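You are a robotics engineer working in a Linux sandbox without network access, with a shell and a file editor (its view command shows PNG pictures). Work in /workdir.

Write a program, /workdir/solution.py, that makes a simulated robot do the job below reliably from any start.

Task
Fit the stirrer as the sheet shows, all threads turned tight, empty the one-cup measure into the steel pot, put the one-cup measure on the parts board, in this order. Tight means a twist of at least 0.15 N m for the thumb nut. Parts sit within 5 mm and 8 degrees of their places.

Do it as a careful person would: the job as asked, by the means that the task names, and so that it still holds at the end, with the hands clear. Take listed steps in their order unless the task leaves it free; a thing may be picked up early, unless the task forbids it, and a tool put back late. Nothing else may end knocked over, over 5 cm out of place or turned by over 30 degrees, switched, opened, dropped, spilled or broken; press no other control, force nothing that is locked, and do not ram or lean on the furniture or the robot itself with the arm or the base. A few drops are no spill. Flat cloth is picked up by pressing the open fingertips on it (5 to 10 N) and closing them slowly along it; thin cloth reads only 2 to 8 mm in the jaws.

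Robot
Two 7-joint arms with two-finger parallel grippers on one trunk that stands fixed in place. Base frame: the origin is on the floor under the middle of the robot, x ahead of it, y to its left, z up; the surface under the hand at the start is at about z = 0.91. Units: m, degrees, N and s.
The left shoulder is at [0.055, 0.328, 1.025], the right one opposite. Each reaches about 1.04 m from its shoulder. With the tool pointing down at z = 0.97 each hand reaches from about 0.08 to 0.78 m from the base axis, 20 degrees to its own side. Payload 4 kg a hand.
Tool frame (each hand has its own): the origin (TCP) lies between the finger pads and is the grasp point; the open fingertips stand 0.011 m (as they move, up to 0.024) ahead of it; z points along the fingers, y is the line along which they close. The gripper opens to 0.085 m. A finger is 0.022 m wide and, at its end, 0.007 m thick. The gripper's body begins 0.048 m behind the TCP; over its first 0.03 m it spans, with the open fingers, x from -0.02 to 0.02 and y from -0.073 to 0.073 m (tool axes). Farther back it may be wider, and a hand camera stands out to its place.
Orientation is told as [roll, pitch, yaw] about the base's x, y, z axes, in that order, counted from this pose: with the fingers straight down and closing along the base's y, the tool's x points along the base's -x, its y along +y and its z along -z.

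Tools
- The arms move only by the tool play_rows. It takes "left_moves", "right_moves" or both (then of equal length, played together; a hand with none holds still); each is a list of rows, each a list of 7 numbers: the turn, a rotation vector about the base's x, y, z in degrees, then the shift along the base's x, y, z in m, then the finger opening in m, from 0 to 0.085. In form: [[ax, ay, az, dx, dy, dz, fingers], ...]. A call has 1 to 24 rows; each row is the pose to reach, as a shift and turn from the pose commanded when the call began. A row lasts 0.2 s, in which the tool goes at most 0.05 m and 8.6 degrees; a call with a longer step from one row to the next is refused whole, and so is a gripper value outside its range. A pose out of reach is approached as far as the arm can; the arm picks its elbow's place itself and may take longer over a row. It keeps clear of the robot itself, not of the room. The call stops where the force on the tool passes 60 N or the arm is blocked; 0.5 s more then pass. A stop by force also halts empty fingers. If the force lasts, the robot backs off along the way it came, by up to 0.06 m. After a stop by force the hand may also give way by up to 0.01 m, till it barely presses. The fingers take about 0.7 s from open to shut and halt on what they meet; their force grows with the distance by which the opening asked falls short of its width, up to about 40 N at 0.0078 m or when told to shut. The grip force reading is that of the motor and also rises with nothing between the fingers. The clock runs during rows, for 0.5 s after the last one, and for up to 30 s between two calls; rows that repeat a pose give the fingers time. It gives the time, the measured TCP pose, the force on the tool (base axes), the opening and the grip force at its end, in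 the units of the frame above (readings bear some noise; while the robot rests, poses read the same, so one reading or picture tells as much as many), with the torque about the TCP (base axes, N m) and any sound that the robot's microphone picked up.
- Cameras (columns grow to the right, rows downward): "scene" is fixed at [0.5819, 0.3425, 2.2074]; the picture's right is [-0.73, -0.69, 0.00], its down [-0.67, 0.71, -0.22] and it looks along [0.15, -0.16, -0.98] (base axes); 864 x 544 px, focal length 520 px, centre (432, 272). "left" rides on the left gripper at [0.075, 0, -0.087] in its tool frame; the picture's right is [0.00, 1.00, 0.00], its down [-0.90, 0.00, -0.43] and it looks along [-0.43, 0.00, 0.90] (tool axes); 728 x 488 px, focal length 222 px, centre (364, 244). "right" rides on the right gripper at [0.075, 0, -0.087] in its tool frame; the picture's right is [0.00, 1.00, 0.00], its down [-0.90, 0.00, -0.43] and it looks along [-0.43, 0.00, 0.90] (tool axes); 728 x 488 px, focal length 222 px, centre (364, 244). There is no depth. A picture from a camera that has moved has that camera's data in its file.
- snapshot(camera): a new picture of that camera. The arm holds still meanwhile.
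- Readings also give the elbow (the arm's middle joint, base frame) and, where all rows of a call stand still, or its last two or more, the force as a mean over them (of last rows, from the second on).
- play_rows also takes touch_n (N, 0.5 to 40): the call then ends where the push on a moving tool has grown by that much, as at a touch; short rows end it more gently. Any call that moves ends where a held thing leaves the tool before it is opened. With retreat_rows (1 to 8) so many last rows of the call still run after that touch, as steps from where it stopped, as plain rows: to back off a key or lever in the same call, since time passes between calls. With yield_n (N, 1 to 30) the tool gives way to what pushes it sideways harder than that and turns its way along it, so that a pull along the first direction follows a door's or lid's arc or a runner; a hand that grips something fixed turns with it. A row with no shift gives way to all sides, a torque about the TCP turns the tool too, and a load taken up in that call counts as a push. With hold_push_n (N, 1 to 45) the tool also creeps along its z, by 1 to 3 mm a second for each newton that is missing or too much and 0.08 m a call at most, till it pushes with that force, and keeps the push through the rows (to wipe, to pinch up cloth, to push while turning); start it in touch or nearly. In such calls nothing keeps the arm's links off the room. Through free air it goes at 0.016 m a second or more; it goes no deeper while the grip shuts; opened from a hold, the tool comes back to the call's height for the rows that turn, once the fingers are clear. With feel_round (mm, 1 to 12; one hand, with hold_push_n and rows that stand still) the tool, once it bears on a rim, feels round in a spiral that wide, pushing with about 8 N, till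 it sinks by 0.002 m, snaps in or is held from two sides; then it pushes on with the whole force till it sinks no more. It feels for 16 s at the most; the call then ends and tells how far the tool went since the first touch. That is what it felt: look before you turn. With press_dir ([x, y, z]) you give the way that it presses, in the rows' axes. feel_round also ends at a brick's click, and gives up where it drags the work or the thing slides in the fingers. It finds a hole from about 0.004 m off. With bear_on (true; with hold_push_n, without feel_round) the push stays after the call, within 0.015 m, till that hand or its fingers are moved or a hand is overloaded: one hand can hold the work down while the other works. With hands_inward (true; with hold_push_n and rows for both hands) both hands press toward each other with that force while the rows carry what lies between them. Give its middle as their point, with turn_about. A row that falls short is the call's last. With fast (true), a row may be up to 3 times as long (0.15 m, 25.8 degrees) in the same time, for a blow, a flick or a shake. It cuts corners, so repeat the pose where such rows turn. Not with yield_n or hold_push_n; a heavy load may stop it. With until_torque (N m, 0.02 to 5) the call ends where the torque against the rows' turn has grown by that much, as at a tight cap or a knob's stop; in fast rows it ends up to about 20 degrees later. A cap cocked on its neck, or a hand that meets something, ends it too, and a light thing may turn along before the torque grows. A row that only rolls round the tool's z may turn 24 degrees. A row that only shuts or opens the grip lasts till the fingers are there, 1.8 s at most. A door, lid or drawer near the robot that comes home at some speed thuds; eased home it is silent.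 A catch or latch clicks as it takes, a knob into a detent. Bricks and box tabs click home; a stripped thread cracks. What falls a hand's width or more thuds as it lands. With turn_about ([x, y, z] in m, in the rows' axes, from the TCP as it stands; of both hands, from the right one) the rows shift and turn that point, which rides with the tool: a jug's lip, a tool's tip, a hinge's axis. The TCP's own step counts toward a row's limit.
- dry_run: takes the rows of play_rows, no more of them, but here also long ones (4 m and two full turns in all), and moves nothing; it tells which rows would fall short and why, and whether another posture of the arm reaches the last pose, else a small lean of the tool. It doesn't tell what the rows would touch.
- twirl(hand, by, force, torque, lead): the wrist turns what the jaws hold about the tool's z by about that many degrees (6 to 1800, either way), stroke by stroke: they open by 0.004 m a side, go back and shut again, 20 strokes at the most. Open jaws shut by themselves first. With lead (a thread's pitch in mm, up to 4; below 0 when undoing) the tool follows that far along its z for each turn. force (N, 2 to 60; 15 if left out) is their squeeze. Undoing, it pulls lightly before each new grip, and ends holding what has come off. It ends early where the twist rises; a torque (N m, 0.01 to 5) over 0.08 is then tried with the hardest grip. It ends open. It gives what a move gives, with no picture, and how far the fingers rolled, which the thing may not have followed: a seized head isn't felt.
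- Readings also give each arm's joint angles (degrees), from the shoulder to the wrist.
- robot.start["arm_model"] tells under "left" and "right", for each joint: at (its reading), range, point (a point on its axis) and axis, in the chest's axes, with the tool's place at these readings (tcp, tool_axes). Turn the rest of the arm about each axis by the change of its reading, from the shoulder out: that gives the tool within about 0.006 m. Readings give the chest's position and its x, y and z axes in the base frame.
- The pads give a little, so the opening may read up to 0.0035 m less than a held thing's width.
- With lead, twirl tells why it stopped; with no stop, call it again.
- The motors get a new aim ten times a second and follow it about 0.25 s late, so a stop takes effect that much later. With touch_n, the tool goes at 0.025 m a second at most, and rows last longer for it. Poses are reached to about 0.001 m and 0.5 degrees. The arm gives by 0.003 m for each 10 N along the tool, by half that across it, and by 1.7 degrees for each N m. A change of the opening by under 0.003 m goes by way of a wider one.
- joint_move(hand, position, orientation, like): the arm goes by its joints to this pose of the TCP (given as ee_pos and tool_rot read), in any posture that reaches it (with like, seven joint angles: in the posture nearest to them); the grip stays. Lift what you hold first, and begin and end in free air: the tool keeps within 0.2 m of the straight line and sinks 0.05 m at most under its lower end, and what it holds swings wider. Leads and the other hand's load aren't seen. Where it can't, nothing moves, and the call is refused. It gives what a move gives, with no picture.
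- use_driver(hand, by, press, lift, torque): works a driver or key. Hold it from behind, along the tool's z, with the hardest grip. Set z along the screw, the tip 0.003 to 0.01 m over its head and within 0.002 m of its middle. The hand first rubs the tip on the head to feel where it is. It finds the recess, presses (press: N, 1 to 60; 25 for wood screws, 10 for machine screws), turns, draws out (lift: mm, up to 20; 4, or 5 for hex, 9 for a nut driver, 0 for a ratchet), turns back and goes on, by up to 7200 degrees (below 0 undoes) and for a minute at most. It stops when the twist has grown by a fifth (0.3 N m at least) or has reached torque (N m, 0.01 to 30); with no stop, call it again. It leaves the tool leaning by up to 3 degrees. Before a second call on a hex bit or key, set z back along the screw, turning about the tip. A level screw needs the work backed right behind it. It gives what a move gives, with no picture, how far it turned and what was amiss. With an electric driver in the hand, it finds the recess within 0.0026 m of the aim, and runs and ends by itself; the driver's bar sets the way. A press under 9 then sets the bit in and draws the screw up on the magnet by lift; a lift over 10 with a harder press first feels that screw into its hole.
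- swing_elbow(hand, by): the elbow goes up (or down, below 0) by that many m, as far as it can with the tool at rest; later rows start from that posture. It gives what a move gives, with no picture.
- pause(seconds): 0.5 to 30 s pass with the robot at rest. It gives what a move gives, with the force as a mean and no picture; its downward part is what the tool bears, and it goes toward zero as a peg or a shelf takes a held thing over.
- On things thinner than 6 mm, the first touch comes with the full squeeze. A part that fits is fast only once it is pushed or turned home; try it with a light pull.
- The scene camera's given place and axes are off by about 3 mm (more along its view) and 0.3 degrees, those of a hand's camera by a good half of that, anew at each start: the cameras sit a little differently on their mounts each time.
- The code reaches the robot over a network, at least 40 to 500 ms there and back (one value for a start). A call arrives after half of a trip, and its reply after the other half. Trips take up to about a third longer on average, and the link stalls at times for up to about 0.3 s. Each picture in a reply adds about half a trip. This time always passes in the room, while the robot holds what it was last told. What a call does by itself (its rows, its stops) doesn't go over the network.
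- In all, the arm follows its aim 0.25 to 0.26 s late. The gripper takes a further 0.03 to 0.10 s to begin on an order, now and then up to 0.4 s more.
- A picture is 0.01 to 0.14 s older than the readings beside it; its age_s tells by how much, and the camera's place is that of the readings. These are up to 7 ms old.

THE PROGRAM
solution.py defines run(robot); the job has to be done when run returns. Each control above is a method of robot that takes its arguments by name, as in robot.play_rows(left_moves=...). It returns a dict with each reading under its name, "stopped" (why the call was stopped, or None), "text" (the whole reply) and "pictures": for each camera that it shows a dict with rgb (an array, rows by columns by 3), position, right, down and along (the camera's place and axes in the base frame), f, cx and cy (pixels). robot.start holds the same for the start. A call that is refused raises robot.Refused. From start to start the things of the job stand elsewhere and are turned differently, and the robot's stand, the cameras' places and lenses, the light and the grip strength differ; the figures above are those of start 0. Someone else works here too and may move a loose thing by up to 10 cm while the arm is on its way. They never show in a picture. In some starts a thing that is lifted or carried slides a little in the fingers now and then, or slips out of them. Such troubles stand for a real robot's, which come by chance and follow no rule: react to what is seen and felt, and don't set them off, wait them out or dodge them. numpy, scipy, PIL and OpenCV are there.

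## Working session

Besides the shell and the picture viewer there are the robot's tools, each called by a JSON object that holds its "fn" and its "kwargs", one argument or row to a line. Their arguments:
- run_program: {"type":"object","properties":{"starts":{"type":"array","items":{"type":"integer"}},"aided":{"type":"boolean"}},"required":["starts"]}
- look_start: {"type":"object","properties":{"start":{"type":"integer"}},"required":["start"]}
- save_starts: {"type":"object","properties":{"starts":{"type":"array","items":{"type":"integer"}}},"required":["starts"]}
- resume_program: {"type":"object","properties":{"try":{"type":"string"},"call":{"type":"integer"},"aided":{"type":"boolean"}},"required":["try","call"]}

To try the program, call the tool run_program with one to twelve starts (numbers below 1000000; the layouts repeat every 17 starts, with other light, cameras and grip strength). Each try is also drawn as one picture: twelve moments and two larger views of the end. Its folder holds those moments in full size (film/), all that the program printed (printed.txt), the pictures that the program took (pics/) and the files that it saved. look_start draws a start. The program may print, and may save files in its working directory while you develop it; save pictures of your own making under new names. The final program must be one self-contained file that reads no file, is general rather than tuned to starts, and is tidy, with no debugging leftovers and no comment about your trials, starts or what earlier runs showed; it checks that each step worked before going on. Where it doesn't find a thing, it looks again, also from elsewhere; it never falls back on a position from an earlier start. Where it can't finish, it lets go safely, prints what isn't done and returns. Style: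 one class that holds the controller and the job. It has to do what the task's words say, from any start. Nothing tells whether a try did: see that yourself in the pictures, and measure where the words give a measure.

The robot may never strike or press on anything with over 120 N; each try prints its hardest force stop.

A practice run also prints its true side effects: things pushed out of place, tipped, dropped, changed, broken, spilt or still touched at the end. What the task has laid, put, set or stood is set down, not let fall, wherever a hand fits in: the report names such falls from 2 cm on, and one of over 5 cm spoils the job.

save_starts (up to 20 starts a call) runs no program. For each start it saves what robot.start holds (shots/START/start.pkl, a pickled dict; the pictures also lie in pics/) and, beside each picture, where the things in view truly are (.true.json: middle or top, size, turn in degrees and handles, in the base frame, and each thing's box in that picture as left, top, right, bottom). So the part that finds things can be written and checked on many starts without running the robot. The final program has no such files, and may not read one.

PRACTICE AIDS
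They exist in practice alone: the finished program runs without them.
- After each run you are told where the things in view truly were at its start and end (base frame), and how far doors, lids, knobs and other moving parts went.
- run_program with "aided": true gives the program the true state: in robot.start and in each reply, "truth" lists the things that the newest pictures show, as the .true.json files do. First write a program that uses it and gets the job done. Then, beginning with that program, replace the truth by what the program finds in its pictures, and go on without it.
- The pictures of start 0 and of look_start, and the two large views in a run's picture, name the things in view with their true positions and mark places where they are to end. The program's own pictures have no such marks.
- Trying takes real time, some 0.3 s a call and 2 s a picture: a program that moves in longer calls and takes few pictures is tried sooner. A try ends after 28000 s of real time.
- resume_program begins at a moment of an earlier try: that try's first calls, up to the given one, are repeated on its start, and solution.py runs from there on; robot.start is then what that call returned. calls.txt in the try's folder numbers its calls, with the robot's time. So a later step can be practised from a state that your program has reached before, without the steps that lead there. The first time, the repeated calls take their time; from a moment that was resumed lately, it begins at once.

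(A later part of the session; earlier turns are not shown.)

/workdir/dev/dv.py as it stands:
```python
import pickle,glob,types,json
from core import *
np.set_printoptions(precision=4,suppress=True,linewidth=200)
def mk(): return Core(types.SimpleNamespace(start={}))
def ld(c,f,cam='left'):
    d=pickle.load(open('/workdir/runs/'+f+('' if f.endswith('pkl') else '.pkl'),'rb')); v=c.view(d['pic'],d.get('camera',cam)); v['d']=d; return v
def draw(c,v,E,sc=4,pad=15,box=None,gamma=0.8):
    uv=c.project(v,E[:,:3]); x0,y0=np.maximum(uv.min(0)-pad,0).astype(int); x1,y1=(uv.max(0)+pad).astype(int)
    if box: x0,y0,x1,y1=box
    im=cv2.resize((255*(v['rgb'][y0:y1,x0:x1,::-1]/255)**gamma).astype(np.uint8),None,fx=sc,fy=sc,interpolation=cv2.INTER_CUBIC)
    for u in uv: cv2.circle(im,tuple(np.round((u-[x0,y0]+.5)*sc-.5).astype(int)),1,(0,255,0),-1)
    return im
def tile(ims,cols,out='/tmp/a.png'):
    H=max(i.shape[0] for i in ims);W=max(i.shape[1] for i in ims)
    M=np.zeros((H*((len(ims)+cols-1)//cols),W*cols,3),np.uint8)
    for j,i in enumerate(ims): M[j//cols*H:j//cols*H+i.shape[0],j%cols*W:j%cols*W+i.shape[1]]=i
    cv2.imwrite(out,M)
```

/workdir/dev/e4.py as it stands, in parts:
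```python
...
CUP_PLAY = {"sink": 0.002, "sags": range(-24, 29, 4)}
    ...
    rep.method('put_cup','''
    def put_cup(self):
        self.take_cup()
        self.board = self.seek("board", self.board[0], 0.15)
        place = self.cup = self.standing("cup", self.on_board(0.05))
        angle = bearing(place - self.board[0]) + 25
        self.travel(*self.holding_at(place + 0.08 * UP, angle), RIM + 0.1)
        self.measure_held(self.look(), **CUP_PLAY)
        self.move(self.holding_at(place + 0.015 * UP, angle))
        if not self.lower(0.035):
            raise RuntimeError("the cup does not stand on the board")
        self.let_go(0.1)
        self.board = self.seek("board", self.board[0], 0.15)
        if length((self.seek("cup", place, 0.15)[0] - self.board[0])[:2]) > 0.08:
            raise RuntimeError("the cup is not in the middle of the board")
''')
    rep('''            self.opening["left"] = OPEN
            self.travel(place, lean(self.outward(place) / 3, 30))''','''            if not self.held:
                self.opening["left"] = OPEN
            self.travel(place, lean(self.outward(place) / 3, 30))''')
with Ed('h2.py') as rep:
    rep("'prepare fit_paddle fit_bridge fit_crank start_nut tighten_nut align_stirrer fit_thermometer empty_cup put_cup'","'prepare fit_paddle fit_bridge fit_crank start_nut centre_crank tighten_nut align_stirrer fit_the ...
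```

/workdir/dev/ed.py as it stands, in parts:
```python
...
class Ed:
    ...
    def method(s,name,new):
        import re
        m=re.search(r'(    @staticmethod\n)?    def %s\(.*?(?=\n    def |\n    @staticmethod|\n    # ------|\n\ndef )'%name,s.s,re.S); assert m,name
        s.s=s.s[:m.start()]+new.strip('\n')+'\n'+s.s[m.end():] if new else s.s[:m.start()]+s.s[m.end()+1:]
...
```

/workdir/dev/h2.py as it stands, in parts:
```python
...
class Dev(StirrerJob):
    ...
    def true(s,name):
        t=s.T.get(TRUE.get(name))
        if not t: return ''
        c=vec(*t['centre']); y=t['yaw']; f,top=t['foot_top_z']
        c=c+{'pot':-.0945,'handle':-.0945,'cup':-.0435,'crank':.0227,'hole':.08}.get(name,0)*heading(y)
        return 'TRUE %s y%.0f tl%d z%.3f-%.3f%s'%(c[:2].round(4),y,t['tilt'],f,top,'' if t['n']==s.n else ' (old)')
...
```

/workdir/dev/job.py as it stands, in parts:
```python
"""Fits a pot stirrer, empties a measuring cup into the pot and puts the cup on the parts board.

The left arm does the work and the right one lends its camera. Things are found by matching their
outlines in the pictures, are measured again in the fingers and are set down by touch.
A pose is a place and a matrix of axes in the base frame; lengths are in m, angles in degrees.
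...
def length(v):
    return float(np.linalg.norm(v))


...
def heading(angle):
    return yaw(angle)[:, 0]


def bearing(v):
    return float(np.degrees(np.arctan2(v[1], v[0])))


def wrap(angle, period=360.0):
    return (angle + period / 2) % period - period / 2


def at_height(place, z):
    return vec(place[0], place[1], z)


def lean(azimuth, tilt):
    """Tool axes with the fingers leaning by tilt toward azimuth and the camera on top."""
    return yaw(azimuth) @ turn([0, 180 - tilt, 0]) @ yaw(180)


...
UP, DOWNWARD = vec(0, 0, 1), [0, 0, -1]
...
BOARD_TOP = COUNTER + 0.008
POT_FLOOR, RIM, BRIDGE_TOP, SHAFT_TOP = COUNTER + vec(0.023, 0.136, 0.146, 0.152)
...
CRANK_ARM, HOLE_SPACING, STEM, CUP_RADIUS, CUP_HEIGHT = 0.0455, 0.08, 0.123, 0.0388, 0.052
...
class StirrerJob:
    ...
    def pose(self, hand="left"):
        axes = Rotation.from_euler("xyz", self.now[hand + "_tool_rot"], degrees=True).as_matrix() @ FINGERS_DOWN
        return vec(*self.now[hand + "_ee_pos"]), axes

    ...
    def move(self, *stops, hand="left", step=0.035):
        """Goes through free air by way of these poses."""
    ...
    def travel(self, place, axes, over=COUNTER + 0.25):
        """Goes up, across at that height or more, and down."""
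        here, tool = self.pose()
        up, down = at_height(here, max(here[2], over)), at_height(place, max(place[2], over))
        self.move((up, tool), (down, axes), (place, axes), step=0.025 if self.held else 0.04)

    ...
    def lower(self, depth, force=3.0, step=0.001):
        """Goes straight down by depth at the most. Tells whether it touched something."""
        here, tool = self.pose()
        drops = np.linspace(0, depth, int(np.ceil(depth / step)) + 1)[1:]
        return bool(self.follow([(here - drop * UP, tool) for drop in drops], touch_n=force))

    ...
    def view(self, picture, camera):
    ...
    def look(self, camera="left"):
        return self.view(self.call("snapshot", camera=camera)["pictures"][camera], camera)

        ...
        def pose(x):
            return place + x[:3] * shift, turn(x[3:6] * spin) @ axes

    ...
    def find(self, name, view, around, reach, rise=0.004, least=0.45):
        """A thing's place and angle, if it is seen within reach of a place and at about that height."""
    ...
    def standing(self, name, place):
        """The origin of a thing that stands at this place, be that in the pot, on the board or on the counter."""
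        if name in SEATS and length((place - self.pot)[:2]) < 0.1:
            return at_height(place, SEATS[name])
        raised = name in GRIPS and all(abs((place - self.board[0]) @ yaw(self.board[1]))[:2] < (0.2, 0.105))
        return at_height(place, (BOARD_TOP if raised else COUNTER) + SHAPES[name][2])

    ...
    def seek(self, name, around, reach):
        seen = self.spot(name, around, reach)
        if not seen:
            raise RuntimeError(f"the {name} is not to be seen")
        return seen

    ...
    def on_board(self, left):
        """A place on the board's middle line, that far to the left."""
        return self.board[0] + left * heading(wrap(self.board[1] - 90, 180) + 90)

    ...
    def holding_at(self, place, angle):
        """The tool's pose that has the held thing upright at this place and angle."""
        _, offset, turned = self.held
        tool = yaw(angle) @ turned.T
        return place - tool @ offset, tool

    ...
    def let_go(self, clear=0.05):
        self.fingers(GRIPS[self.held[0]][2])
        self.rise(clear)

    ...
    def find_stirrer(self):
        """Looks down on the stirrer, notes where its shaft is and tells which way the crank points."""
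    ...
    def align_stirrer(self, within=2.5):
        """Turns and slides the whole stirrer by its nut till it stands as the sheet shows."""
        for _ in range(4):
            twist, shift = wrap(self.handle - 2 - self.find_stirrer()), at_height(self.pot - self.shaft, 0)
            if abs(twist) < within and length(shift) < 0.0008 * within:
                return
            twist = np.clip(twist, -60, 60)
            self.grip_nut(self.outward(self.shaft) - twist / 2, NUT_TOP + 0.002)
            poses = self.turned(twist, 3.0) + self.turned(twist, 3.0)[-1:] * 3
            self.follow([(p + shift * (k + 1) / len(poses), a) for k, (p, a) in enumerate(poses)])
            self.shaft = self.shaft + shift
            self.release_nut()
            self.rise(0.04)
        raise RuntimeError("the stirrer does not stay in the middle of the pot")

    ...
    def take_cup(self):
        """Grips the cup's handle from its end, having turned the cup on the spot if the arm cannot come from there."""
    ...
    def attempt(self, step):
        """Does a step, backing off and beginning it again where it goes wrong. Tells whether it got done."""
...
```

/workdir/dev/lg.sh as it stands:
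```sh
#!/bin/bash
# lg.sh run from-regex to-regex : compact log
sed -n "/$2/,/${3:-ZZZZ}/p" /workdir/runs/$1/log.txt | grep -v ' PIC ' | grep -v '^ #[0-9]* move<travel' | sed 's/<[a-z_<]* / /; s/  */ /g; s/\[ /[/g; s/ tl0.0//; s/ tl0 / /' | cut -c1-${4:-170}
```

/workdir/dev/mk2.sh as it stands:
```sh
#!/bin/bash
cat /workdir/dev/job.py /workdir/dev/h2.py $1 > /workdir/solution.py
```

```bash
cd /workdir/dev; cp job.py job_038.py; cat ed.py | head -30; cat d2.py; ls /workdir/shots | tr '\n' ' '; ls /workdir/shots/3 /workdir/shots/3/pics
```

```text
import sys
class Ed:
    def __init__(s,f='job.py'): s.f='/workdir/dev/'+f; s.s=open(s.f).read()
    def __call__(s,a,b,n=1):
        assert s.s.count(a)>=1,('missing',a)
        if n==1: assert s.s.count(a)==1,(s.s.count(a),a)
        s.s=s.s.replace(a,b)
    def method(s,name,new):
        import re
        m=re.search(r'(    @staticmethod\n)?    def %s\(.*?(?=\n    def |\n    @staticmethod|\n    # ------|\n\ndef )'%name,s.s,re.S); assert m,name
        s.s=s.s[:m.start()]+new.strip('\n')+'\n'+s.s[m.end():] if new else s.s[:m.start()]+s.s[m.end()+1:]
    def __enter__(s): return s
    def __exit__(s,t,*a):
        if t is None: open(s.f,'w').write(s.s); import ast; ast.parse(s.s)
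import pickle,glob,types,json,time
from job import *
from dv import tile
np.set_printoptions(precision=4,suppress=True,linewidth=200)
class Off(StirrerJob):
    def note(s,name,place,axes,score,share): print('   >',name,place,'y%.1f tl%.1f'%(bearing(axes[:,0]),np.degrees(np.arccos(np.clip(axes[2,2],-1,1)))),'sc%.2f sh%.2f'%(score,share))
def ld(f,cam='left'):
    f=sorted(glob.glob('/workdir/runs/'+f+('' if f.endswith('pkl') else '.pkl')))[-1]
    d=pickle.load(open(f,'rb')); d.setdefault('left_gripper_width',0.085); d.setdefault('right_gripper_width',0.085); c=Off(types.SimpleNamespace(start=d))
    if 'state' in d: c.__dict__.update(d['state'])
    else: c.mount['left']=(MOUNT_AT+[.0004,-.0002,-.0025],turn([-.02,0,.06])@MOUNT_AXES)
    v=c.view(d['pic'],d.get('camera',cam)); v['d']=d; return c,v
def draw(c,v,E,sc=4,pad=15,box=None,gamma=0.8):
    uv=c.project(v,E[:,:3]); x0,y0=np.maximum(uv.min(0)-pad,0).astype(int); x1,y1=(uv.max(0)+pad).astype(int)
    if box: x0,y0,x1,y1=box
    im=cv2.resize((255*(v['rgb'][y0:y1,x0:x1,::-1]/255)**gamma).astype(np.uint8),None,fx=sc,fy=sc,interpolation=cv2.INTER_CUBIC)
    for u in uv: cv2.circle(im,tuple(np.round((u-[x0,y0]+.5)*sc-.5).astype(int)),1,(0,255,0),-1)
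    return im
0 1 10 1003 11 12 13 14 15 16 17 2 3 34 4 5 50001 6 7 8 9 /workdir/shots/3:
pics
start.pkl

/workdir/shots/3/pics:
000_left.json
000_left.png
000_left.true.json
000_right.json
000_right.png
000_right.true.json
000_scene.json
000_scene.png
000_scene.true.json
```

```bash
cd /workdir/dev; cat > t_scene.py <<'E'
from d2 import *
import os
for k in sorted(os.listdir('/workdir/shots'),key=int):
    d=pickle.load(open(f'/workdir/shots/{k}/start.pkl','rb'))
    c=StirrerJob(types.SimpleNamespace(start=d)); v=c.view(d['pictures']['scene'],'scene')
    T=json.load(open(f'/workdir/shots/{k}/pics/000_scene.true.json')); T=T if isinstance(T,list) else T['things']
    b=[t for t in T if t['name']=='parts board' and 'centre' in t][0]
    L=[]; c.note=lambda n,p,a,m,s: L.append((m,s))
    t0=time.time(); r=c.find('board',v,at_height(b['centre'],BOARD_TOP)+[.05,-.06,0],0.15)
    print(k,None if r is None else ((r[0]-b['centre'])[:2].round(4),r[0][2].round(3),round(wrap(r[1]-b['yaw'],180),1)),np.round(L,2),round(time.time()-t0,1))
E
python3 t_scene.py
```

```text
0 (array([0.0006, 0.0063]), np.float64(0.918), 0.2) [[0.89 0.94]] 0.5
1 (array([-0.0113,  0.0105]), np.float64(0.911), 0.2) [[0.92 0.95]] 0.4
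2 (array([-0.0029,  0.0049]), np.float64(0.918), -0.2) [[0.89 0.94]] 0.6
3 (array([0.0039, 0.0007]), np.float64(0.924), -0.5) [[0.87 0.95]] 0.8
4 (array([-0.01  ,  0.0118]), np.float64(0.918), 0.3) [[0.86 0.92]] 0.6
5 (array([-0.0045,  0.0093]), np.float64(0.918), -0.4) [[0.94 1.  ]] 0.3
6 (array([-0.0007,  0.0022]), np.float64(0.918), -0.3) [[0.92 0.94]] 0.6
7 (array([-0.0086, -0.0042]), np.float64(0.918), 0.1) [[0.95 1.  ]] 0.5
8 (array([-0.0021,  0.0001]), np.float64(0.925), -0.7) [[0.83 0.94]] 0.7
9 (array([-0.0026,  0.0033]), np.float64(0.918), -0.3) [[0.87 0.94]] 0.6
10 (array([-0.0086,  0.0038]), np.float64(0.918), -0.7) [[0.94 1.  ]] 0.4
11 (array([-0.0031, -0.0013]), np.float64(0.93), -0.8) [[0.84 0.94]] 0.8
12 (array([-0.012 , -0.0004]), np.float64(0.918), -0.7) [[0.88 0.94]] 0.6
13 (array([-0.0023, -0.0009]), np.float64(0.918), 0.2) [[0.91 0.94]] 0.6
14 (array([ 0.0179, -0.0013]), np.float64(0.918), -0.4) [[0.94 0.98]] 0.5
15 (array([0.0038, 0.0011]), np.float64(0.918), 0.0) [[0.9  0.94]] 0.4
16 (array([-0.0009, -0.0024]), np.float64(0.918), 0.6) [[0.84 0.94]] 0.5
17 (array([-0.0077,  0.0065]), np.float64(0.925), 0.5) [[0.95 0.97]] 0.5
34 (array([ 0.0035, -0.0033]), np.float64(0.918), 0.7) [[0.94 0.98]] 0.6
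1003 (array([-0.0068,  0.0087]), np.float64(0.918), 0.3) [[0.91 0.97]] 0.7
50001 (array([-0.003 ,  0.0048]), np.float64(0.918), 0.5) [[0.9  0.95]] 0.6
```

```bash
cd /workdir/dev; cat > e5.py <<'E'
from ed import *
with Ed() as rep:
    rep.method('put_cup','''
    def put_cup(self):
        """Brings the cup down right beside the pot and carries it low on to the board."""
        self.take_cup()
        (here, tool), angle = self.pose(), bearing(self.on_board(0.05) - self.board[0]) + 10
        beside = at_height(self.pot + 0.19 * heading(190), BOARD_TOP + CUP_HEIGHT + 0.03)
        self.move((at_height(here, max(here[2], RIM + 0.09)), tool),
                  (at_height(self.pot + 0.235 * heading(172), RIM + 0.095), lean(0, 55)), self.holding_at(beside, angle))
        self.measure_held(self.look(), **CUP_PLAY)
        seen = self.find("board", self.look("scene"), self.board[0], 0.15)
        if not seen or length((seen[0] - self.board[0])[:2]) > 0.025:
            self.board = self.seek("board", self.board[0], 0.15)
            self.travel(*self.holding_at(beside, angle))
        place = self.cup = self.standing("cup", self.on_board(0.05))
        self.move(self.holding_at(beside - 0.015 * UP, angle), self.holding_at(place + 0.015 * UP, angle))
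        if not self.lower(0.035):
            raise RuntimeError("the cup does not stand on the board")
        self.let_go(0.1)
        self.board = self.seek("board", self.board[0], 0.15)
        if length((self.seek("cup", place, 0.15)[0] - self.board[0])[:2]) > 0.08:
            raise RuntimeError("the cup is not in the middle of the board")
''')
    rep("wrap(self.handle - 2 - self.find_stirrer())","wrap(self.handle - self.find_stirrer())")
E
python3 e5.py
cat > x5.py <<'E'

def run(robot):
    s=Dev(robot)
    try:
        for n in ('prepare','empty_cup','put_cup'):
            if not s.attempt(getattr(s,n)): break
    except (RuntimeError,KeyError) as e: print('FAILED',repr(e))
_m=Dev.measure_held
def measure_held(s,view,**k):
    _m(s,view,**k)
Dev.measure_held=measure_held
E
./mk2.sh x5.py
```

```text
(no output)
```

{"fn": "run_program", "kwargs": {
  "starts": [123,109,124,117,133,127],
  "aided": true
}}

```text
start 123: the program ran to its end; ended at 229 s after 82 calls; force stops 0; side effects: none; picture: runs/039_start123/film.png
truly, at the start (base frame, m): stirring paddle middle [0.412, 0.014, 0.992], turned -42.0 degrees; stirrer bridge middle [0.494, -0.179, 0.934], turned -87.0 degrees; crank arm middle [0.369, -0.128, 0.94], turned -79.0 degrees; milk thermometer middle [0.401, -0.279, 0.98], turned -87.0 degrees; thumb nut middle [0.391, -0.208, 0.926], turned -87.0 degrees; one-cup measure middle [0.396, 0.307, 0.936], turned 159.0 degrees; steel pot middle [0.711, 0.116, 1.0], turned -64.0 degrees; parts board top [0.42, -0.111, 0.918], turned -87.0 degrees; kitchen scale tare button middle [0.574, 0.43, 0.929], slid to -0.0 (shut 0.0, open 0.002); parts board middle [0.42, -0.111, 0.939], turned -87.0 degrees; glass measuring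 jug middle [0.657, -0.273, 0.968], turned -78.0 degrees; short wooden spoon middle [0.66, 0.362, 0.918], turned 0.0 degrees; kitchen scale middle [0.66, 0.485, 0.919], turned -90.0 degrees; black pot trivet middle [0.67, 0.2, 0.919], turned -90.0 degrees; top left drawer unit drawer middle [0.522, 0.272, 0.779], slid to 0.0 (shut 0.0, open 0.475); milk bottle cap middle [0.749, -0.148, 1.158], turned -90.0 degrees
truly, at the end (base frame, m): stirring paddle middle [0.366, -0.021, 0.992], turned -40.0 degrees; stirrer bridge middle [0.494, -0.179, 0.934], turned -87.0 degrees; crank arm middle [0.369, -0.128, 0.94], turned -79.0 degrees; milk thermometer middle [0.401, -0.279, 0.98], turned -87.0 degrees; thumb nut middle [0.391, -0.208, 0.926], turned -87.0 degrees; one-cup measure middle [0.404, -0.01, 0.939], turned 107.0 degrees; steel pot middle [0.711, 0.116, 1.0], turned -64.0 degrees; parts board top [0.42, -0.111, 0.918], turned -86.0 degrees; orange bottle cap middle [0.693, -0.677, 1.085], turned 178.0 degrees; orange bottle cap middle [0.74, -0.616, 1.085], turned -128.0 degrees; small milk bottle middle [0.693, -0.677, 1.0], turned 178.0 degrees; parts board middle [0.42, -0.111, 0.939], turned -86.0 degrees; small milk bottle middle [0.74, -0.616, 1.0], turned -128.0 degrees; lid middle [0.653, -0.935, 1.141], turned -152.0 degrees; milk bottle cap middle [0.749, -0.148, 1.158], turned -90.0 degrees; cream carton middle [0.653, -0.935, 1.026], turned -152.0 degrees
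truly, parts that move: kitchen scale tare button slides from 0 (shut) to 2 (open) mm: -0 at the start, -0 to -0 on the way, -0 at the end; top left drawer unit drawer slides from 0 (shut) to 475 (open) mm: 0 at the start, 0 to 0 on the way, 0 at the end; dial turns from 0 (shut) to 355 (open) degrees: 0 at the start, 0 to 0 on the way, 0 at the end
Trouble: the cup is not to be seen.
Trouble: the cup is not to be seen.
Trouble: the cup is not to be seen.
Trouble: the cup is not to be seen.

start 109: the program ran to its end; ended at 228 s after 83 calls; force stops 0; side effects: none; picture: runs/039_start109/film.png
truly, at the start (base frame, m): stirring paddle middle [0.403, 0.083, 0.992], turned -45.0 degrees; stirrer bridge middle [0.473, -0.114, 0.934], turned -90.0 degrees; crank arm middle [0.351, -0.055, 0.94], turned -82.0 degrees; milk thermometer middle [0.374, -0.209, 0.98], turned -90.0 degrees; thumb nut middle [0.368, -0.137, 0.926], turned -90.0 degrees; one-cup measure middle [0.404, 0.341, 0.936], turned 68.0 degrees; steel pot middle [0.711, 0.116, 1.0], turned -64.0 degrees; parts board top [0.403, -0.042, 0.918], turned -90.0 degrees; kitchen scale tare button middle [0.574, 0.43, 0.929], slid to -0.0 (shut 0.0, open 0.002); glass measuring jug middle [0.657, -0.273, 0.968], turned -78.0 degrees; parts board middle [0.403, -0.042, 0.939], turned -90.0 degrees; short wooden spoon middle [0.66, 0.362, 0.918], turned 0.0 degrees; kitchen scale middle [0.66, 0.485, 0.919], turned -90.0 degrees; black pot trivet middle [0.67, 0.2, 0.919], turned -90.0 degrees; top left drawer unit drawer middle [0.522, 0.272, 0.779], slid to 0.0 (shut 0.0, open 0.475); milk bottle cap middle [0.749, -0.148, 1.158], turned -90.0 degrees
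truly, at the end (base frame, m): stirring paddle middle [0.355, 0.049, 0.992], turned -44.0 degrees; stirrer bridge middle [0.473, -0.114, 0.934], turned -90.0 degrees; crank arm middle [0.351, -0.055, 0.94], turned -82.0 degrees; milk thermometer middle [0.374, -0.209, 0.98], turned -90.0 degrees; thumb nut middle [0.368, -0.137, 0.926], turned -90.0 degrees; one-cup measure middle [0.394, 0.06, 0.939], turned 103.0 degrees; steel pot middle [0.711, 0.116, 1.0], turned -64.0 degrees; parts board top [0.403, -0.042, 0.918], turned -90.0 degrees; orange bottle cap middle [0.693, -0.677, 1.085], turned 178.0 degrees; orange bottle cap middle [0.74, -0.616, 1.085], turned -128.0 degrees; small milk bottle middle [0.693, -0.677, 1.0], turned 178.0 degrees; parts board middle [0.403, -0.042, 0.939], turned -90.0 degrees; small milk bottle middle [0.74, -0.616, 1.0], turned -128.0 degrees; lid middle [0.653, -0.935, 1.141], turned -152.0 degrees; milk bottle cap middle [0.749, -0.148, 1.158], turned -90.0 degrees; cream carton middle [0.653, -0.935, 1.026], turned -152.0 degrees
truly, parts that move: kitchen scale tare button slides from 0 (shut) to 2 (open) mm: -0 at the start, -0 to -0 on the way, -0 at the end; top left drawer unit drawer slides from 0 (shut) to 475 (open) mm: 0 at the start, 0 to 0 on the way, 0 at the end; dial turns from 0 (shut) to 355 (open) degrees: 0 at the start, 0 to 0 on the way, 0 at the end
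Trouble: the cup is not to be seen.
Trouble: the cup is not to be seen.
Trouble: the cup is not to be seen.
Trouble: the cup is not to be seen.

start 124: the program ran to its end; ended at 127 s after 52 calls; force stops 0; side effects: none; picture: runs/039_start124/film.png
truly, at the start (base frame, m): stirring paddle middle [0.469, 0.163, 0.992], turned -41.0 degrees; stirrer bridge middle [0.551, -0.029, 0.934], turned -86.0 degrees; crank arm middle [0.426, 0.022, 0.94], turned -78.0 degrees; milk thermometer middle [0.459, -0.13, 0.98], turned -86.0 degrees; thumb nut middle [0.448, -0.059, 0.926], turned -86.0 degrees; one-cup measure middle [0.456, 0.379, 0.936], turned -165.0 degrees; steel pot middle [0.761, 0.216, 1.0], turned -64.0 degrees; parts board top [0.477, 0.038, 0.918], turned -86.0 degrees; kitchen scale tare button middle [0.624, 0.53, 0.929], slid to -0.0 (shut 0.0, open 0.002); parts board middle [0.477, 0.038, 0.939], turned -86.0 degrees; glass measuring jug middle [0.707, -0.173, 0.968], turned -78.0 degrees; black pot trivet middle [0.72, 0.3, 0.919], turned -90.0 degrees; top left drawer unit drawer middle [0.572, 0.372, 0.779], slid to 0.0 (shut 0.0, open 0.475); short wooden spoon middle [0.71, 0.462, 0.918], turned 0.0 degrees; orange bottle cap middle [0.743, -0.577, 1.085], turned 178.0 degrees
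truly, at the end (base frame, m): stirring paddle middle [0.428, 0.096, 0.992], turned -48.0 degrees; stirrer bridge middle [0.551, -0.029, 0.934], turned -86.0 degrees; crank arm middle [0.426, 0.022, 0.94], turned -78.0 degrees; milk thermometer middle [0.459, -0.13, 0.98], turned -86.0 degrees; thumb nut middle [0.448, -0.059, 0.926], turned -86.0 degrees; one-cup measure middle [0.46, 0.129, 0.942], turned 114.0 degrees; steel pot middle [0.761, 0.216, 1.0], turned -64.0 degrees; parts board top [0.477, 0.038, 0.918], turned -86.0 degrees; parts board middle [0.477, 0.038, 0.939], turned -86.0 degrees; orange bottle cap middle [0.743, -0.577, 1.085], turned 178.0 degrees; lid middle [0.703, -0.835, 1.141], turned -152.0 degrees; cream carton middle [0.703, -0.835, 1.026], turned -152.0 degrees; small milk bottle middle [0.743, -0.577, 1.0], turned 178.0 degrees; orange bottle cap middle [0.79, -0.516, 1.085], turned -128.0 degrees; small milk bottle middle [0.79, -0.516, 1.0], turned -128.0 degrees
truly, parts that move: kitchen scale tare button slides from 0 (shut) to 2 (open) mm: -0 at the start, -0 to -0 on the way, -0 at the end; top left drawer unit drawer slides from 0 (shut) to 475 (open) mm: 0 at the start, 0 to 0 on the way, 0 at the end; dial turns from 0 (shut) to 355 (open) degrees: 0 at the start, 0 to 0 on the way, 0 at the end

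start 117: the program ran to its end; ended at 152 s after 61 calls; force stops 0; side effects: none; picture: runs/039_start117/film.png
truly, at the start (base frame, m): stirring paddle middle [0.562, -0.033, 0.992], turned -43.0 degrees; stirrer bridge middle [0.638, -0.228, 0.934], turned -88.0 degrees; crank arm middle [0.514, -0.173, 0.94], turned -80.0 degrees; milk thermometer middle [0.542, -0.326, 0.98], turned -88.0 degrees; thumb nut middle [0.534, -0.254, 0.926], turned -88.0 degrees; one-cup measure middle [0.552, 0.246, 0.936], turned -134.0 degrees; steel pot middle [0.861, 0.066, 1.0], turned -64.0 degrees; parts board top [0.566, -0.158, 0.918], turned -88.0 degrees; parts board middle [0.566, -0.158, 0.939], turned -88.0 degrees; kitchen scale tare button middle [0.724, 0.38, 0.929], slid to -0.0 (shut 0.0, open 0.002); cooker oven dial middle [0.44, 0.63, 0.833], turned to 0.0 degrees (shut 0.0, open 260.0)
truly, at the end (base frame, m): stirring paddle middle [0.516, -0.073, 0.992], turned -43.0 degrees; stirrer bridge middle [0.638, -0.228, 0.934], turned -88.0 degrees; crank arm middle [0.514, -0.173, 0.94], turned -80.0 degrees; milk thermometer middle [0.542, -0.326, 0.98], turned -88.0 degrees; thumb nut middle [0.534, -0.254, 0.926], turned -88.0 degrees; one-cup measure middle [0.551, -0.054, 0.939], turned 104.0 degrees; steel pot middle [0.861, 0.066, 1.0], turned -64.0 degrees; parts board top [0.566, -0.158, 0.918], turned -88.0 degrees; parts board middle [0.566, -0.158, 0.939], turned -88.0 degrees; orange bottle cap middle [0.843, -0.727, 1.085], turned 178.0 degrees; milk bottle cap middle [0.899, -0.198, 1.158], turned -90.0 degrees
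truly, parts that move: kitchen scale tare button slides from 0 (shut) to 2 (open) mm: -0 at the start, -0 to -0 on the way, -0 at the end; cooker oven dial turns from 0 (shut) to 260 (open) degrees: 0 at the start, 0 to 0 on the way, 0 at the end; dial turns from 0 (shut) to 355 (open) degrees: 0 at the start, 0 to 0 on the way, 0 at the end; top left drawer unit drawer slides from 0 (shut) to 475 (open) mm: 0 at the start, 0 to 0 on the way, 0 at the end; second left drawer unit drawer slides from 0 (shut) to 475 (open) mm: 0 at the start, 0 to 0 on the way, 0 at the end
Trouble: the left hand did not get where it should (out of reach).
Trouble: the left hand did not get where it should (out of reach).
Trouble: the left hand did not get where it should (out of reach).
Trouble: the left hand did not get where it should (out of reach).

start 133: the program ran to its end; ended at 330 s after 125 calls; force stops 0; side effects: none; picture: runs/039_start133/film.png
truly, at the start (base frame, m): stirring paddle middle [0.511, -0.099, 0.992], turned -46.0 degrees; stirrer bridge middle [0.576, -0.298, 0.934], turned -91.0 degrees; crank arm middle [0.455, -0.236, 0.94], turned -83.0 degrees; milk thermometer middle [0.475, -0.39, 0.98], turned -91.0 degrees; thumb nut middle [0.47, -0.318, 0.926], turned -91.0 degrees; one-cup measure middle [0.53, 0.211, 0.936], turned -120.0 degrees; steel pot middle [0.811, 0.016, 1.0], turned -64.0 degrees; parts board top [0.508, -0.224, 0.918], turned -91.0 degrees; parts board middle [0.508, -0.224, 0.939], turned -91.0 degrees; kitchen scale tare button middle [0.674, 0.33, 0.929], slid to -0.0 (shut 0.0, open 0.002); cooker oven dial middle [0.39, 0.58, 0.833], turned to 0.0 degrees (shut 0.0, open 260.0); glass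 measuring jug middle [0.757, -0.373, 0.968], turned -78.0 degrees; kitchen scale middle [0.76, 0.385, 0.919], turned -90.0 degrees
truly, at the end (base frame, m): stirring paddle middle [0.467, -0.137, 0.992], turned -50.0 degrees; stirrer bridge middle [0.576, -0.298, 0.934], turned -91.0 degrees; crank arm middle [0.455, -0.236, 0.94], turned -83.0 degrees; milk thermometer middle [0.475, -0.39, 0.98], turned -91.0 degrees; thumb nut middle [0.47, -0.318, 0.926], turned -91.0 degrees; one-cup measure middle [0.507, -0.123, 0.94], turned 102.0 degrees; steel pot middle [0.811, 0.016, 1.0], turned -64.0 degrees; parts board top [0.508, -0.224, 0.918], turned -91.0 degrees; parts board middle [0.508, -0.224, 0.939], turned -91.0 degrees; orange bottle cap middle [0.793, -0.777, 1.085], turned 178.0 degrees; orange bottle cap middle [0.84, -0.716, 1.085], turned -128.0 degrees; small milk bottle middle [0.793, -0.777, 1.0], turned 178.0 degrees
truly, parts that move: kitchen scale tare button slides from 0 (shut) to 2 (open) mm: -0 at the start, -0 to -0 on the way, -0 at the end; cooker oven dial turns from 0 (shut) to 260 (open) degrees: 0 at the start, 0 to 0 on the way, 0 at the end; top left drawer unit drawer slides from 0 (shut) to 475 (open) mm: 0 at the start, 0 to 0 on the way, 0 at the end; dial turns from 0 (shut) to 355 (open) degrees: 0 at the start, 0 to 0 on the way, 0 at the end
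Trouble: the cup does not stay in its place.
Trouble: the cup does not stay in its place.
Trouble: the left hand did not get where it should (out of reach).
Trouble: the left hand did not get where it should (out of reach).
Trouble: the left hand did not get where it should (out of reach).
Trouble: the left hand did not get where it should (out of reach).

start 127: the program ran to its end; ended at 150 s after 66 calls; force stops 0; side effects: none; picture: runs/039_start127/film.png
truly, at the start (base frame, m): stirring paddle middle [0.452, -0.109, 0.992], turned -44.0 degrees; stirrer bridge middle [0.525, -0.305, 0.934], turned -89.0 degrees; crank arm middle [0.403, -0.248, 0.94], turned -81.0 degrees; milk thermometer middle [0.428, -0.401, 0.98], turned -89.0 degrees; thumb nut middle [0.421, -0.329, 0.926], turned -89.0 degrees; one-cup measure middle [0.469, 0.145, 0.936], turned 15.0 degrees; steel pot middle [0.761, 0.016, 1.0], turned -64.0 degrees; parts board top [0.454, -0.234, 0.918], turned -89.0 degrees; parts board middle [0.454, -0.234, 0.939], turned -89.0 degrees; kitchen scale tare button middle [0.624, 0.33, 0.929], slid to -0.0 (shut 0.0, open 0.002); glass measuring jug middle [0.707, -0.373, 0.968], turned -78.0 degrees; cooker oven dial middle [0.34, 0.58, 0.833], turned to 0.0 degrees (shut 0.0, open 260.0); kitchen scale middle [0.71, 0.385, 0.919], turned -90.0 degrees; short wooden spoon middle [0.71, 0.262, 0.918], turned 0.0 degrees; top left drawer unit drawer middle [0.572, 0.172, 0.779], slid to 0.0 (shut 0.0, open 0.475); milk bottle cap middle [0.799, -0.248, 1.158], turned -90.0 degrees
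truly, at the end (base frame, m): stirring paddle middle [0.402, -0.141, 0.992], turned -45.0 degrees; stirrer bridge middle [0.525, -0.305, 0.934], turned -89.0 degrees; crank arm middle [0.403, -0.248, 0.94], turned -81.0 degrees; milk thermometer middle [0.428, -0.401, 0.98], turned -89.0 degrees; thumb nut middle [0.421, -0.329, 0.926], turned -89.0 degrees; one-cup measure middle [0.443, -0.134, 0.939], turned 105.0 degrees; steel pot middle [0.761, 0.016, 1.0], turned -64.0 degrees; parts board top [0.454, -0.234, 0.918], turned -89.0 degrees; orange bottle cap middle [0.743, -0.777, 1.085], turned 178.0 degrees; orange bottle cap middle [0.79, -0.716, 1.085], turned -128.0 degrees; parts board middle [0.454, -0.234, 0.939], turned -89.0 degrees; small milk bottle middle [0.743, -0.777, 1.0], turned 178.0 degrees; milk bottle cap middle [0.799, -0.248, 1.158], turned -90.0 degrees; small milk bottle middle [0.79, -0.716, 1.0], turned -128.0 degrees; glass measuring jug middle [0.707, -0.373, 0.968], turned -78.0 degrees
truly, parts that move: kitchen scale tare button slides from 0 (shut) to 2 (open) mm: -0 at the start, -0 to -0 on the way, -0 at the end; cooker oven dial turns from 0 (shut) to 260 (open) degrees: 0 at the start, 0 to 0 on the way, 0 at the end; top left drawer unit drawer slides from 0 (shut) to 475 (open) mm: 0 at the start, 0 to 0 on the way, 0 at the end; dial turns from 0 (shut) to 355 (open) degrees: 0 at the start, 0 to 0 on the way, 0 at the end
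Trouble: the left hand did not get where it should (out of reach).
Trouble: the left hand did not get where it should (out of reach).
Trouble: the left hand did not get where it should (out of reach).
Trouble: the left hand did not get where it should (out of reach).
```

```bash
cd /workdir; for r in 123 109 124 117 127; do echo "--- $r"; sed -n '/== put_cup/,/truth/p' runs/039_start$r/log.txt | grep -v PIC | head -7 | sed 's/<[a-z_<]* / /; s/  */ /g' | cut -c1-200; done; echo; dev/lg.sh 039_start133 '== empty_cup' '== put_cup' 190 | grep -v 'TRUE.*old' | head -60
```

```text
--- 123
== put_cup from call 41
 #42 move t114 [0.4685 0.2303 0.9966] az-76.1 tl55.1 F [0.1, -0.2, -1.0] T 0.02 w 0.0179
 > held cup [0.4846 0.1656 0.9981] y106.3 tl0.4 sc0.00 sh0.88 TRUE [0.4855 0.1628] y104 tl1 z0.944-0.997
 > board [ 0.4274 -0.111 0.918 ] y93.4 tl0.0 sc0.94 sh1.00 TRUE [ 0.42 -0.111] y-87 tl0 z0.910-0.968
 #45 move t118 [0.4025 0.0028 0.9839] az-78.9 tl55.6 F [-0.3, -0.2, -0.7] T 0.01 w 0.0179
 #46 lower t120 [0.4023 0.002 0.9816] az-78.8 tl55.6 F [0.0, 0.4, 0.3] T 0.01 w 0.0179 stopped in row 4 TOUCH
 #47 fingers t121 [0.4034 0.0029 0.9814] az-78.9 tl55.6 F [-0.5, 0.2, -0.2] T 0.0 w 0.0448
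--- 109
== put_cup from call 42
 #43 move t115 [0.4721 0.2303 0.9992] az-80.2 tl62.9 F [-0.5, 0.5, -0.1] T 0.02 w 0.0179
 > held cup [0.484 0.1656 0.9982] y102.3 tl0.4 sc0.00 sh0.77 TRUE [0.4846 0.1632] y100 tl0 z0.945-0.998
 > board [ 0.4091 -0.0479 0.918 ] y90.1 tl0.0 sc0.86 sh0.94 TRUE [ 0.403 -0.042] y-90 tl0 z0.910-0.968
 #46 move t119 [0.393 0.0739 0.9864] az-82.3 tl63.2 F [0.2, 0.2, -1.8] T 0.02 w 0.0179
 #47 lower t120 [0.3932 0.0742 0.9834] az-82.3 tl63.2 F [1.2, -0.3, 0.4] T 0.02 w 0.0179 stopped in row 5 TOUCH
 #48 fingers t122 [0.3934 0.0733 0.9836] az-82.3 tl63.2 F [0.9, 0.4, 0.0] T -0.01 w 0.0448
--- 124
== put_cup from call 40
 #41 move t108 [0.5179 0.332 1.0062] az-76.8 tl76.4 F [-0.5, 0.0, -0.1] T 0.06 w 0.0183
 #42 move t109 [0.5178 0.3324 1.0062] az-76.7 tl76.3 F [-0.3, 0.6, -1.2] T -0.02 w 0.0183
 > held cup [0.5331 0.2678 1.0008] y102.0 tl2.4 sc0.00 sh0.72 TRUE [0.5338 0.2636] y103 tl1 z0.945-1.001
 > board [0.4858 0.0352 0.918 ] y93.6 tl0.0 sc0.86 sh0.91 TRUE [0.477 0.038] y-86 tl0 z0.910-0.968
 #45 move t113 [0.4549 0.1536 0.9877] az-75.1 tl78.6 F [0.3, 0.0, 1.0] T -0.03 w 0.0183
 #46 lower t115 [0.4555 0.1547 0.9811] az-75.1 tl78.6 F [-0.1, 0.4, -0.8] T -0.03 w 0.0183 stopped in row 9 TOUCH
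--- 117
== put_cup from call 42
 #43 move t120 [0.618 0.1829 1.0039] az-78.5 tl76.0 F [0.1, -0.8, 0.5] T -0.01 w 0.018
 > held cup [0.631 0.1154 0.9977] y100.7 tl2.0 sc0.00 sh0.83 TRUE [0.6323 0.1133] y101 tl1 z0.943-0.999
 > board [ 0.5657 -0.1542 0.924 ] y92.2 tl0.0 sc0.95 sh0.98 TRUE [ 0.566 -0.158] y-88 tl0 z0.910-0.968
 #46 move t125 [ 0.5452 -0.0425 0.9897] az-77.4 tl78.1 F [0.2, 0.4, -0.6] T 0.03 w 0.0174
 #47 lower t126 [ 0.5463 -0.0415 0.9895] az-77.5 tl78.1 F [-0.3, -0.5, 0.4] T -0.03 w 0.0174 stopped in row 4 TOUCH
 #48 fingers t128 [ 0.5464 -0.0413 0.9894] az-77.4 tl78.1 F [-0.1, 0.4, -0.4] T 0.02 w 0.045
--- 127
== put_cup from call 47
 #48 move t126 [0.5212 0.1289 0.9956] az-78.5 tl57.0 F [0.3, -0.5, -0.6] T -0.01 w 0.0181
 > held cup [0.5342 0.0648 0.998 ] y103.3 tl2.8 sc0.00 sh0.86 TRUE [0.5343 0.0613] y101 tl2 z0.941-0.998
 > board [ 0.4599 -0.2307 0.918 ] y91.1 tl0.0 sc0.90 sh0.95 TRUE [ 0.454 -0.234] y-89 tl0 z0.910-0.968
 #51 move t130 [ 0.4422 -0.1204 0.9851] az-81.1 tl54.5 F [-0.2, -0.7, -0.2] T -0.03 w 0.0181
 #52 lower t132 [ 0.4425 -0.1206 0.9832] az-81.1 tl54.9 F [1.2, 0.0, 0.3] T 0.03 w 0.0181 stopped in row 6 TOUCH
 #53 fingers t133 [ 0.4425 -0.1207 0.9833] az-81.1 tl54.4 F [-0.1, 0.1, 0.7] T -0.01 w 0.0448

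== empty_cup from call 11
 > cup [0.5528 0.2477 0.962 ] y-120.4 sc0.74 sh0.78 TRUE [0.5518 0.2487] y-120 z0.910-0.962
 > cup [0.5512 0.2492 0.962 ] y-119.6 sc0.78 sh0.73 TRUE [0.5518 0.2487] y-120 z0.910-0.962
 #16 move t54 [0.518 0.1888 1.0132] az60.6 tl54.9 F [-0.4, -0.3, -0.4] T 0.02 w 0.0453
 #17 grasp t56 [0.5191 0.1923 0.9627] az60.6 tl54.9 F [0.1, 0.0, -0.2] T 0.01 w 0.0453
 > cup [0.5511 0.2483 0.962 ] y1.0 sc0.77 sh0.68 TRUE [0.5518 0.2487] y-120 z0.910-0.962
 > cup [0.5513 0.249 0.962 ] y-119.6 sc0.77 sh0.72 TRUE [0.5518 0.2487] y-120 z0.910-0.962
 #21 move t64 [0.5168 0.1896 1.0123] az60.4 tl55.2 F [-0.4, -0.2, 0.3] T -0.03 w 0.0453
 #22 grasp t67 [0.5191 0.1887 0.9619] az60.5 tl55.1 F [0.2, -1.3, 1.1] T 0.0 w 0.0453
 > cup [0.5516 0.2485 0.962 ] y0.3 sc0.76 sh0.67 TRUE [0.5518 0.2487] y-120 z0.910-0.962
 > cup [0.5511 0.2489 0.962 ] y-119.7 sc0.76 sh0.82 TRUE [0.5518 0.2487] y-120 z0.910-0.962
 #26 move t75 [0.5173 0.1888 1.0122] az60.4 tl55.0 F [1.1, 0.3, 0.1] T 0.0 w 0.0453
 #27 grasp t78 [0.5167 0.1918 0.9617] az60.1 tl55.1 F [0.7, -1.5, 0.6] T 0.0 w 0.0453
 > cup [0.5513 0.2484 0.962 ] y0.7 sc0.77 sh0.65 TRUE [0.5518 0.2487] y-120 z0.910-0.962
 > cup [0.5511 0.2493 0.962 ] y-119.6 sc0.78 sh0.70 TRUE [0.5518 0.2487] y-120 z0.910-0.962
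 #31 move t86 [0.5181 0.1908 1.0129] az60.6 tl54.7 F [0.6, -0.1, 1.0] T 0.04 w 0.0453
 #32 grasp t89 [0.5172 0.1919 0.9623] az60.6 tl55.1 F [-0.2, -0.3, -0.5] T 0.05 w 0.0453
 > cup [0.5511 0.2483 0.962 ] y0.9 sc0.77 sh0.70 TRUE [0.5518 0.2487] y-120 z0.910-0.962
 > cup [0.551 0.2481 0.962 ] y-119.9 sc0.78 sh0.78 TRUE [0.5518 0.2487] y-120 z0.910-0.962
 #36 move t96 [0.5164 0.189 1.0131] az60.0 tl54.9 F [-0.6, -0.2, 0.7] T 0.01 w 0.0453
 #37 grasp t99 [0.5166 0.1895 0.9618] az59.9 tl54.9 F [0.3, 0.9, -0.3] T -0.01 w 0.0453
 > cup [0.5515 0.2486 0.962 ] y0.3 sc0.75 sh0.63 TRUE [0.5518 0.2487] y-120 z0.910-0.962
!! empty_cup RuntimeError('the cup does not stay in its place')
 truth:
 #39 fingers t101 [0.5167 0.1894 0.9624] az59.9 tl54.8 F [-0.4, -0.4, 0.9] T -0.01 w 0.0603
 #40 move t103 [0.5166 0.1892 1.002 ] az60.0 tl54.9 F [0.1, -1.1, 0.8] T 0.01 w 0.0603
== empty_cup from call 40
 > cup [0.5527 0.2478 0.962 ] y-120.2 sc0.81 sh0.89 TRUE [0.5518 0.2487] y-120 z0.910-0.962
 > cup [0.551 0.2492 0.962 ] y-119.5 sc0.79 sh0.75 TRUE [0.5518 0.2487] y-120 z0.910-0.962
 #45 move t123 [0.5186 0.1913 1.0129] az60.3 tl55.1 F [0.5, 0.4, -0.3] T 0.0 w 0.045
 #46 grasp t126 [0.5164 0.1894 0.962 ] az60.8 tl55.1 F [0.0, -1.1, 0.2] T 0.0 w 0.045
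 > cup [0.5512 0.2481 0.962 ] y0.3 sc0.76 sh0.68 TRUE [0.5518 0.2487] y-120 z0.910-0.962
 > cup [0.5508 0.2488 0.962 ] y-119.6 sc0.75 sh0.89 TRUE [0.5518 0.2487] y-120 z0.910-0.962
 #50 move t134 [0.5173 0.1903 1.0134] az60.0 tl55.1 F [0.0, -0.2, -0.8] T -0.01 w 0.045
 #51 grasp t137 [0.5175 0.1902 0.9617] az60.4 tl54.8 F [-0.3, 0.2, 0.0] T 0.01 w 0.045
 > cup [0.5515 0.2486 0.962 ] y0.6 sc0.75 sh0.68 TRUE [0.5518 0.2487] y-120 z0.910-0.962
 > cup [0.551 0.2491 0.962 ] y-119.6 sc0.77 sh0.71 TRUE [0.5518 0.2487] y-120 z0.910-0.962
 #55 move t144 [0.5172 0.1901 1.0127] az60.3 tl55.0 F [0.0, -0.2, 0.6] T -0.01 w 0.045
 #56 grasp t148 [0.5161 0.1889 0.9622] az60.6 tl55.0 F [0.6, 0.4, 0.1] T 0.01 w 0.045
 > cup [0.5513 0.2485 0.962 ] y0.2 sc0.77 sh0.67 TRUE [0.5518 0.2487] y-120 z0.910-0.962
 > cup [0.5511 0.2489 0.962 ] y-119.7 sc0.74 sh0.80 TRUE [0.5518 0.2487] y-120 z0.910-0.962
 #60 move t155 [0.5167 0.1897 1.0119] az60.3 tl55.0 F [-0.6, -0.1, -0.1] T -0.01 w 0.045
 #61 grasp t158 [0.5171 0.1894 0.9614] az60.2 tl55.0 F [-1.0, -0.9, 0.7] T -0.03 w 0.045
 > cup [0.5513 0.2483 0.962 ] y0.3 sc0.76 sh0.67 TRUE [0.5518 0.2487] y-120 z0.910-0.962
 > cup [0.5511 0.249 0.962 ] y-119.6 sc0.76 sh0.75 TRUE [0.5518 0.2487] y-120 z0.910-0.962
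 #65 move t166 [0.5178 0.1897 1.0133] az60.6 tl55.1 F [-0.6, 0.0, 0.0] T 0.03 w 0.045
 #66 grasp t169 [0.5175 0.1904 0.9629] az60.5 tl55.1 F [0.4, -0.5, 0.1] T 0.02 w 0.045
 > cup [0.5513 0.2485 0.962 ] y0.5 sc0.78 sh0.62 TRUE [0.5518 0.2487] y-120 z0.910-0.962
!! empty_cup RuntimeError('the cup does not stay in its place')
 truth:
 #68 fingers t170 [0.5175 0.1903 0.963 ] az60.6 tl55.1 F [-0.6, 0.1, -0.8] T 0.01 w 0.0608
 #69 move t172 [0.5173 0.1903 1.002 ] az60.5 tl55.1 F [1.3, -0.5, 0.0] T 0.0 w 0.0608
== empty_cup from call 69
 > cup [0.553 0.247 0.962] y-120.7 sc0.77 sh0.78 TRUE [0.5518 0.2487] y-120 z0.910-0.962
 > cup [0.5512 0.2489 0.962 ] y-119.7 sc0.78 sh0.77 TRUE [0.5518 0.2487] y-120 z0.910-0.962
 #74 move t193 [0.5176 0.1897 1.0129] az60.3 tl54.9 F [-1.1, -0.5, -0.7] T -0.01 w 0.0451
 #75 grasp t196 [0.5189 0.1882 0.9619] az60.2 tl55.0 F [0.5, 0.1, -0.2] T 0.03 w 0.0451
 > cup [0.5512 0.2482 0.962 ] y-116.5 sc0.76 sh0.57 TRUE [0.5518 0.2487] y-120 z0.910-0.962
 #77 move t197 [0.5201 0.1876 0.9619] az60.2 tl54.9 F [-0.5, -0.9, -0.5] T -0.01 w 0.0451
 #78 fingers t199 [0.52 0.1877 0.962 ] az60.3 tl55.0 F [-0.4, -0.6, -0.1] T 0.02 w 0.018
```

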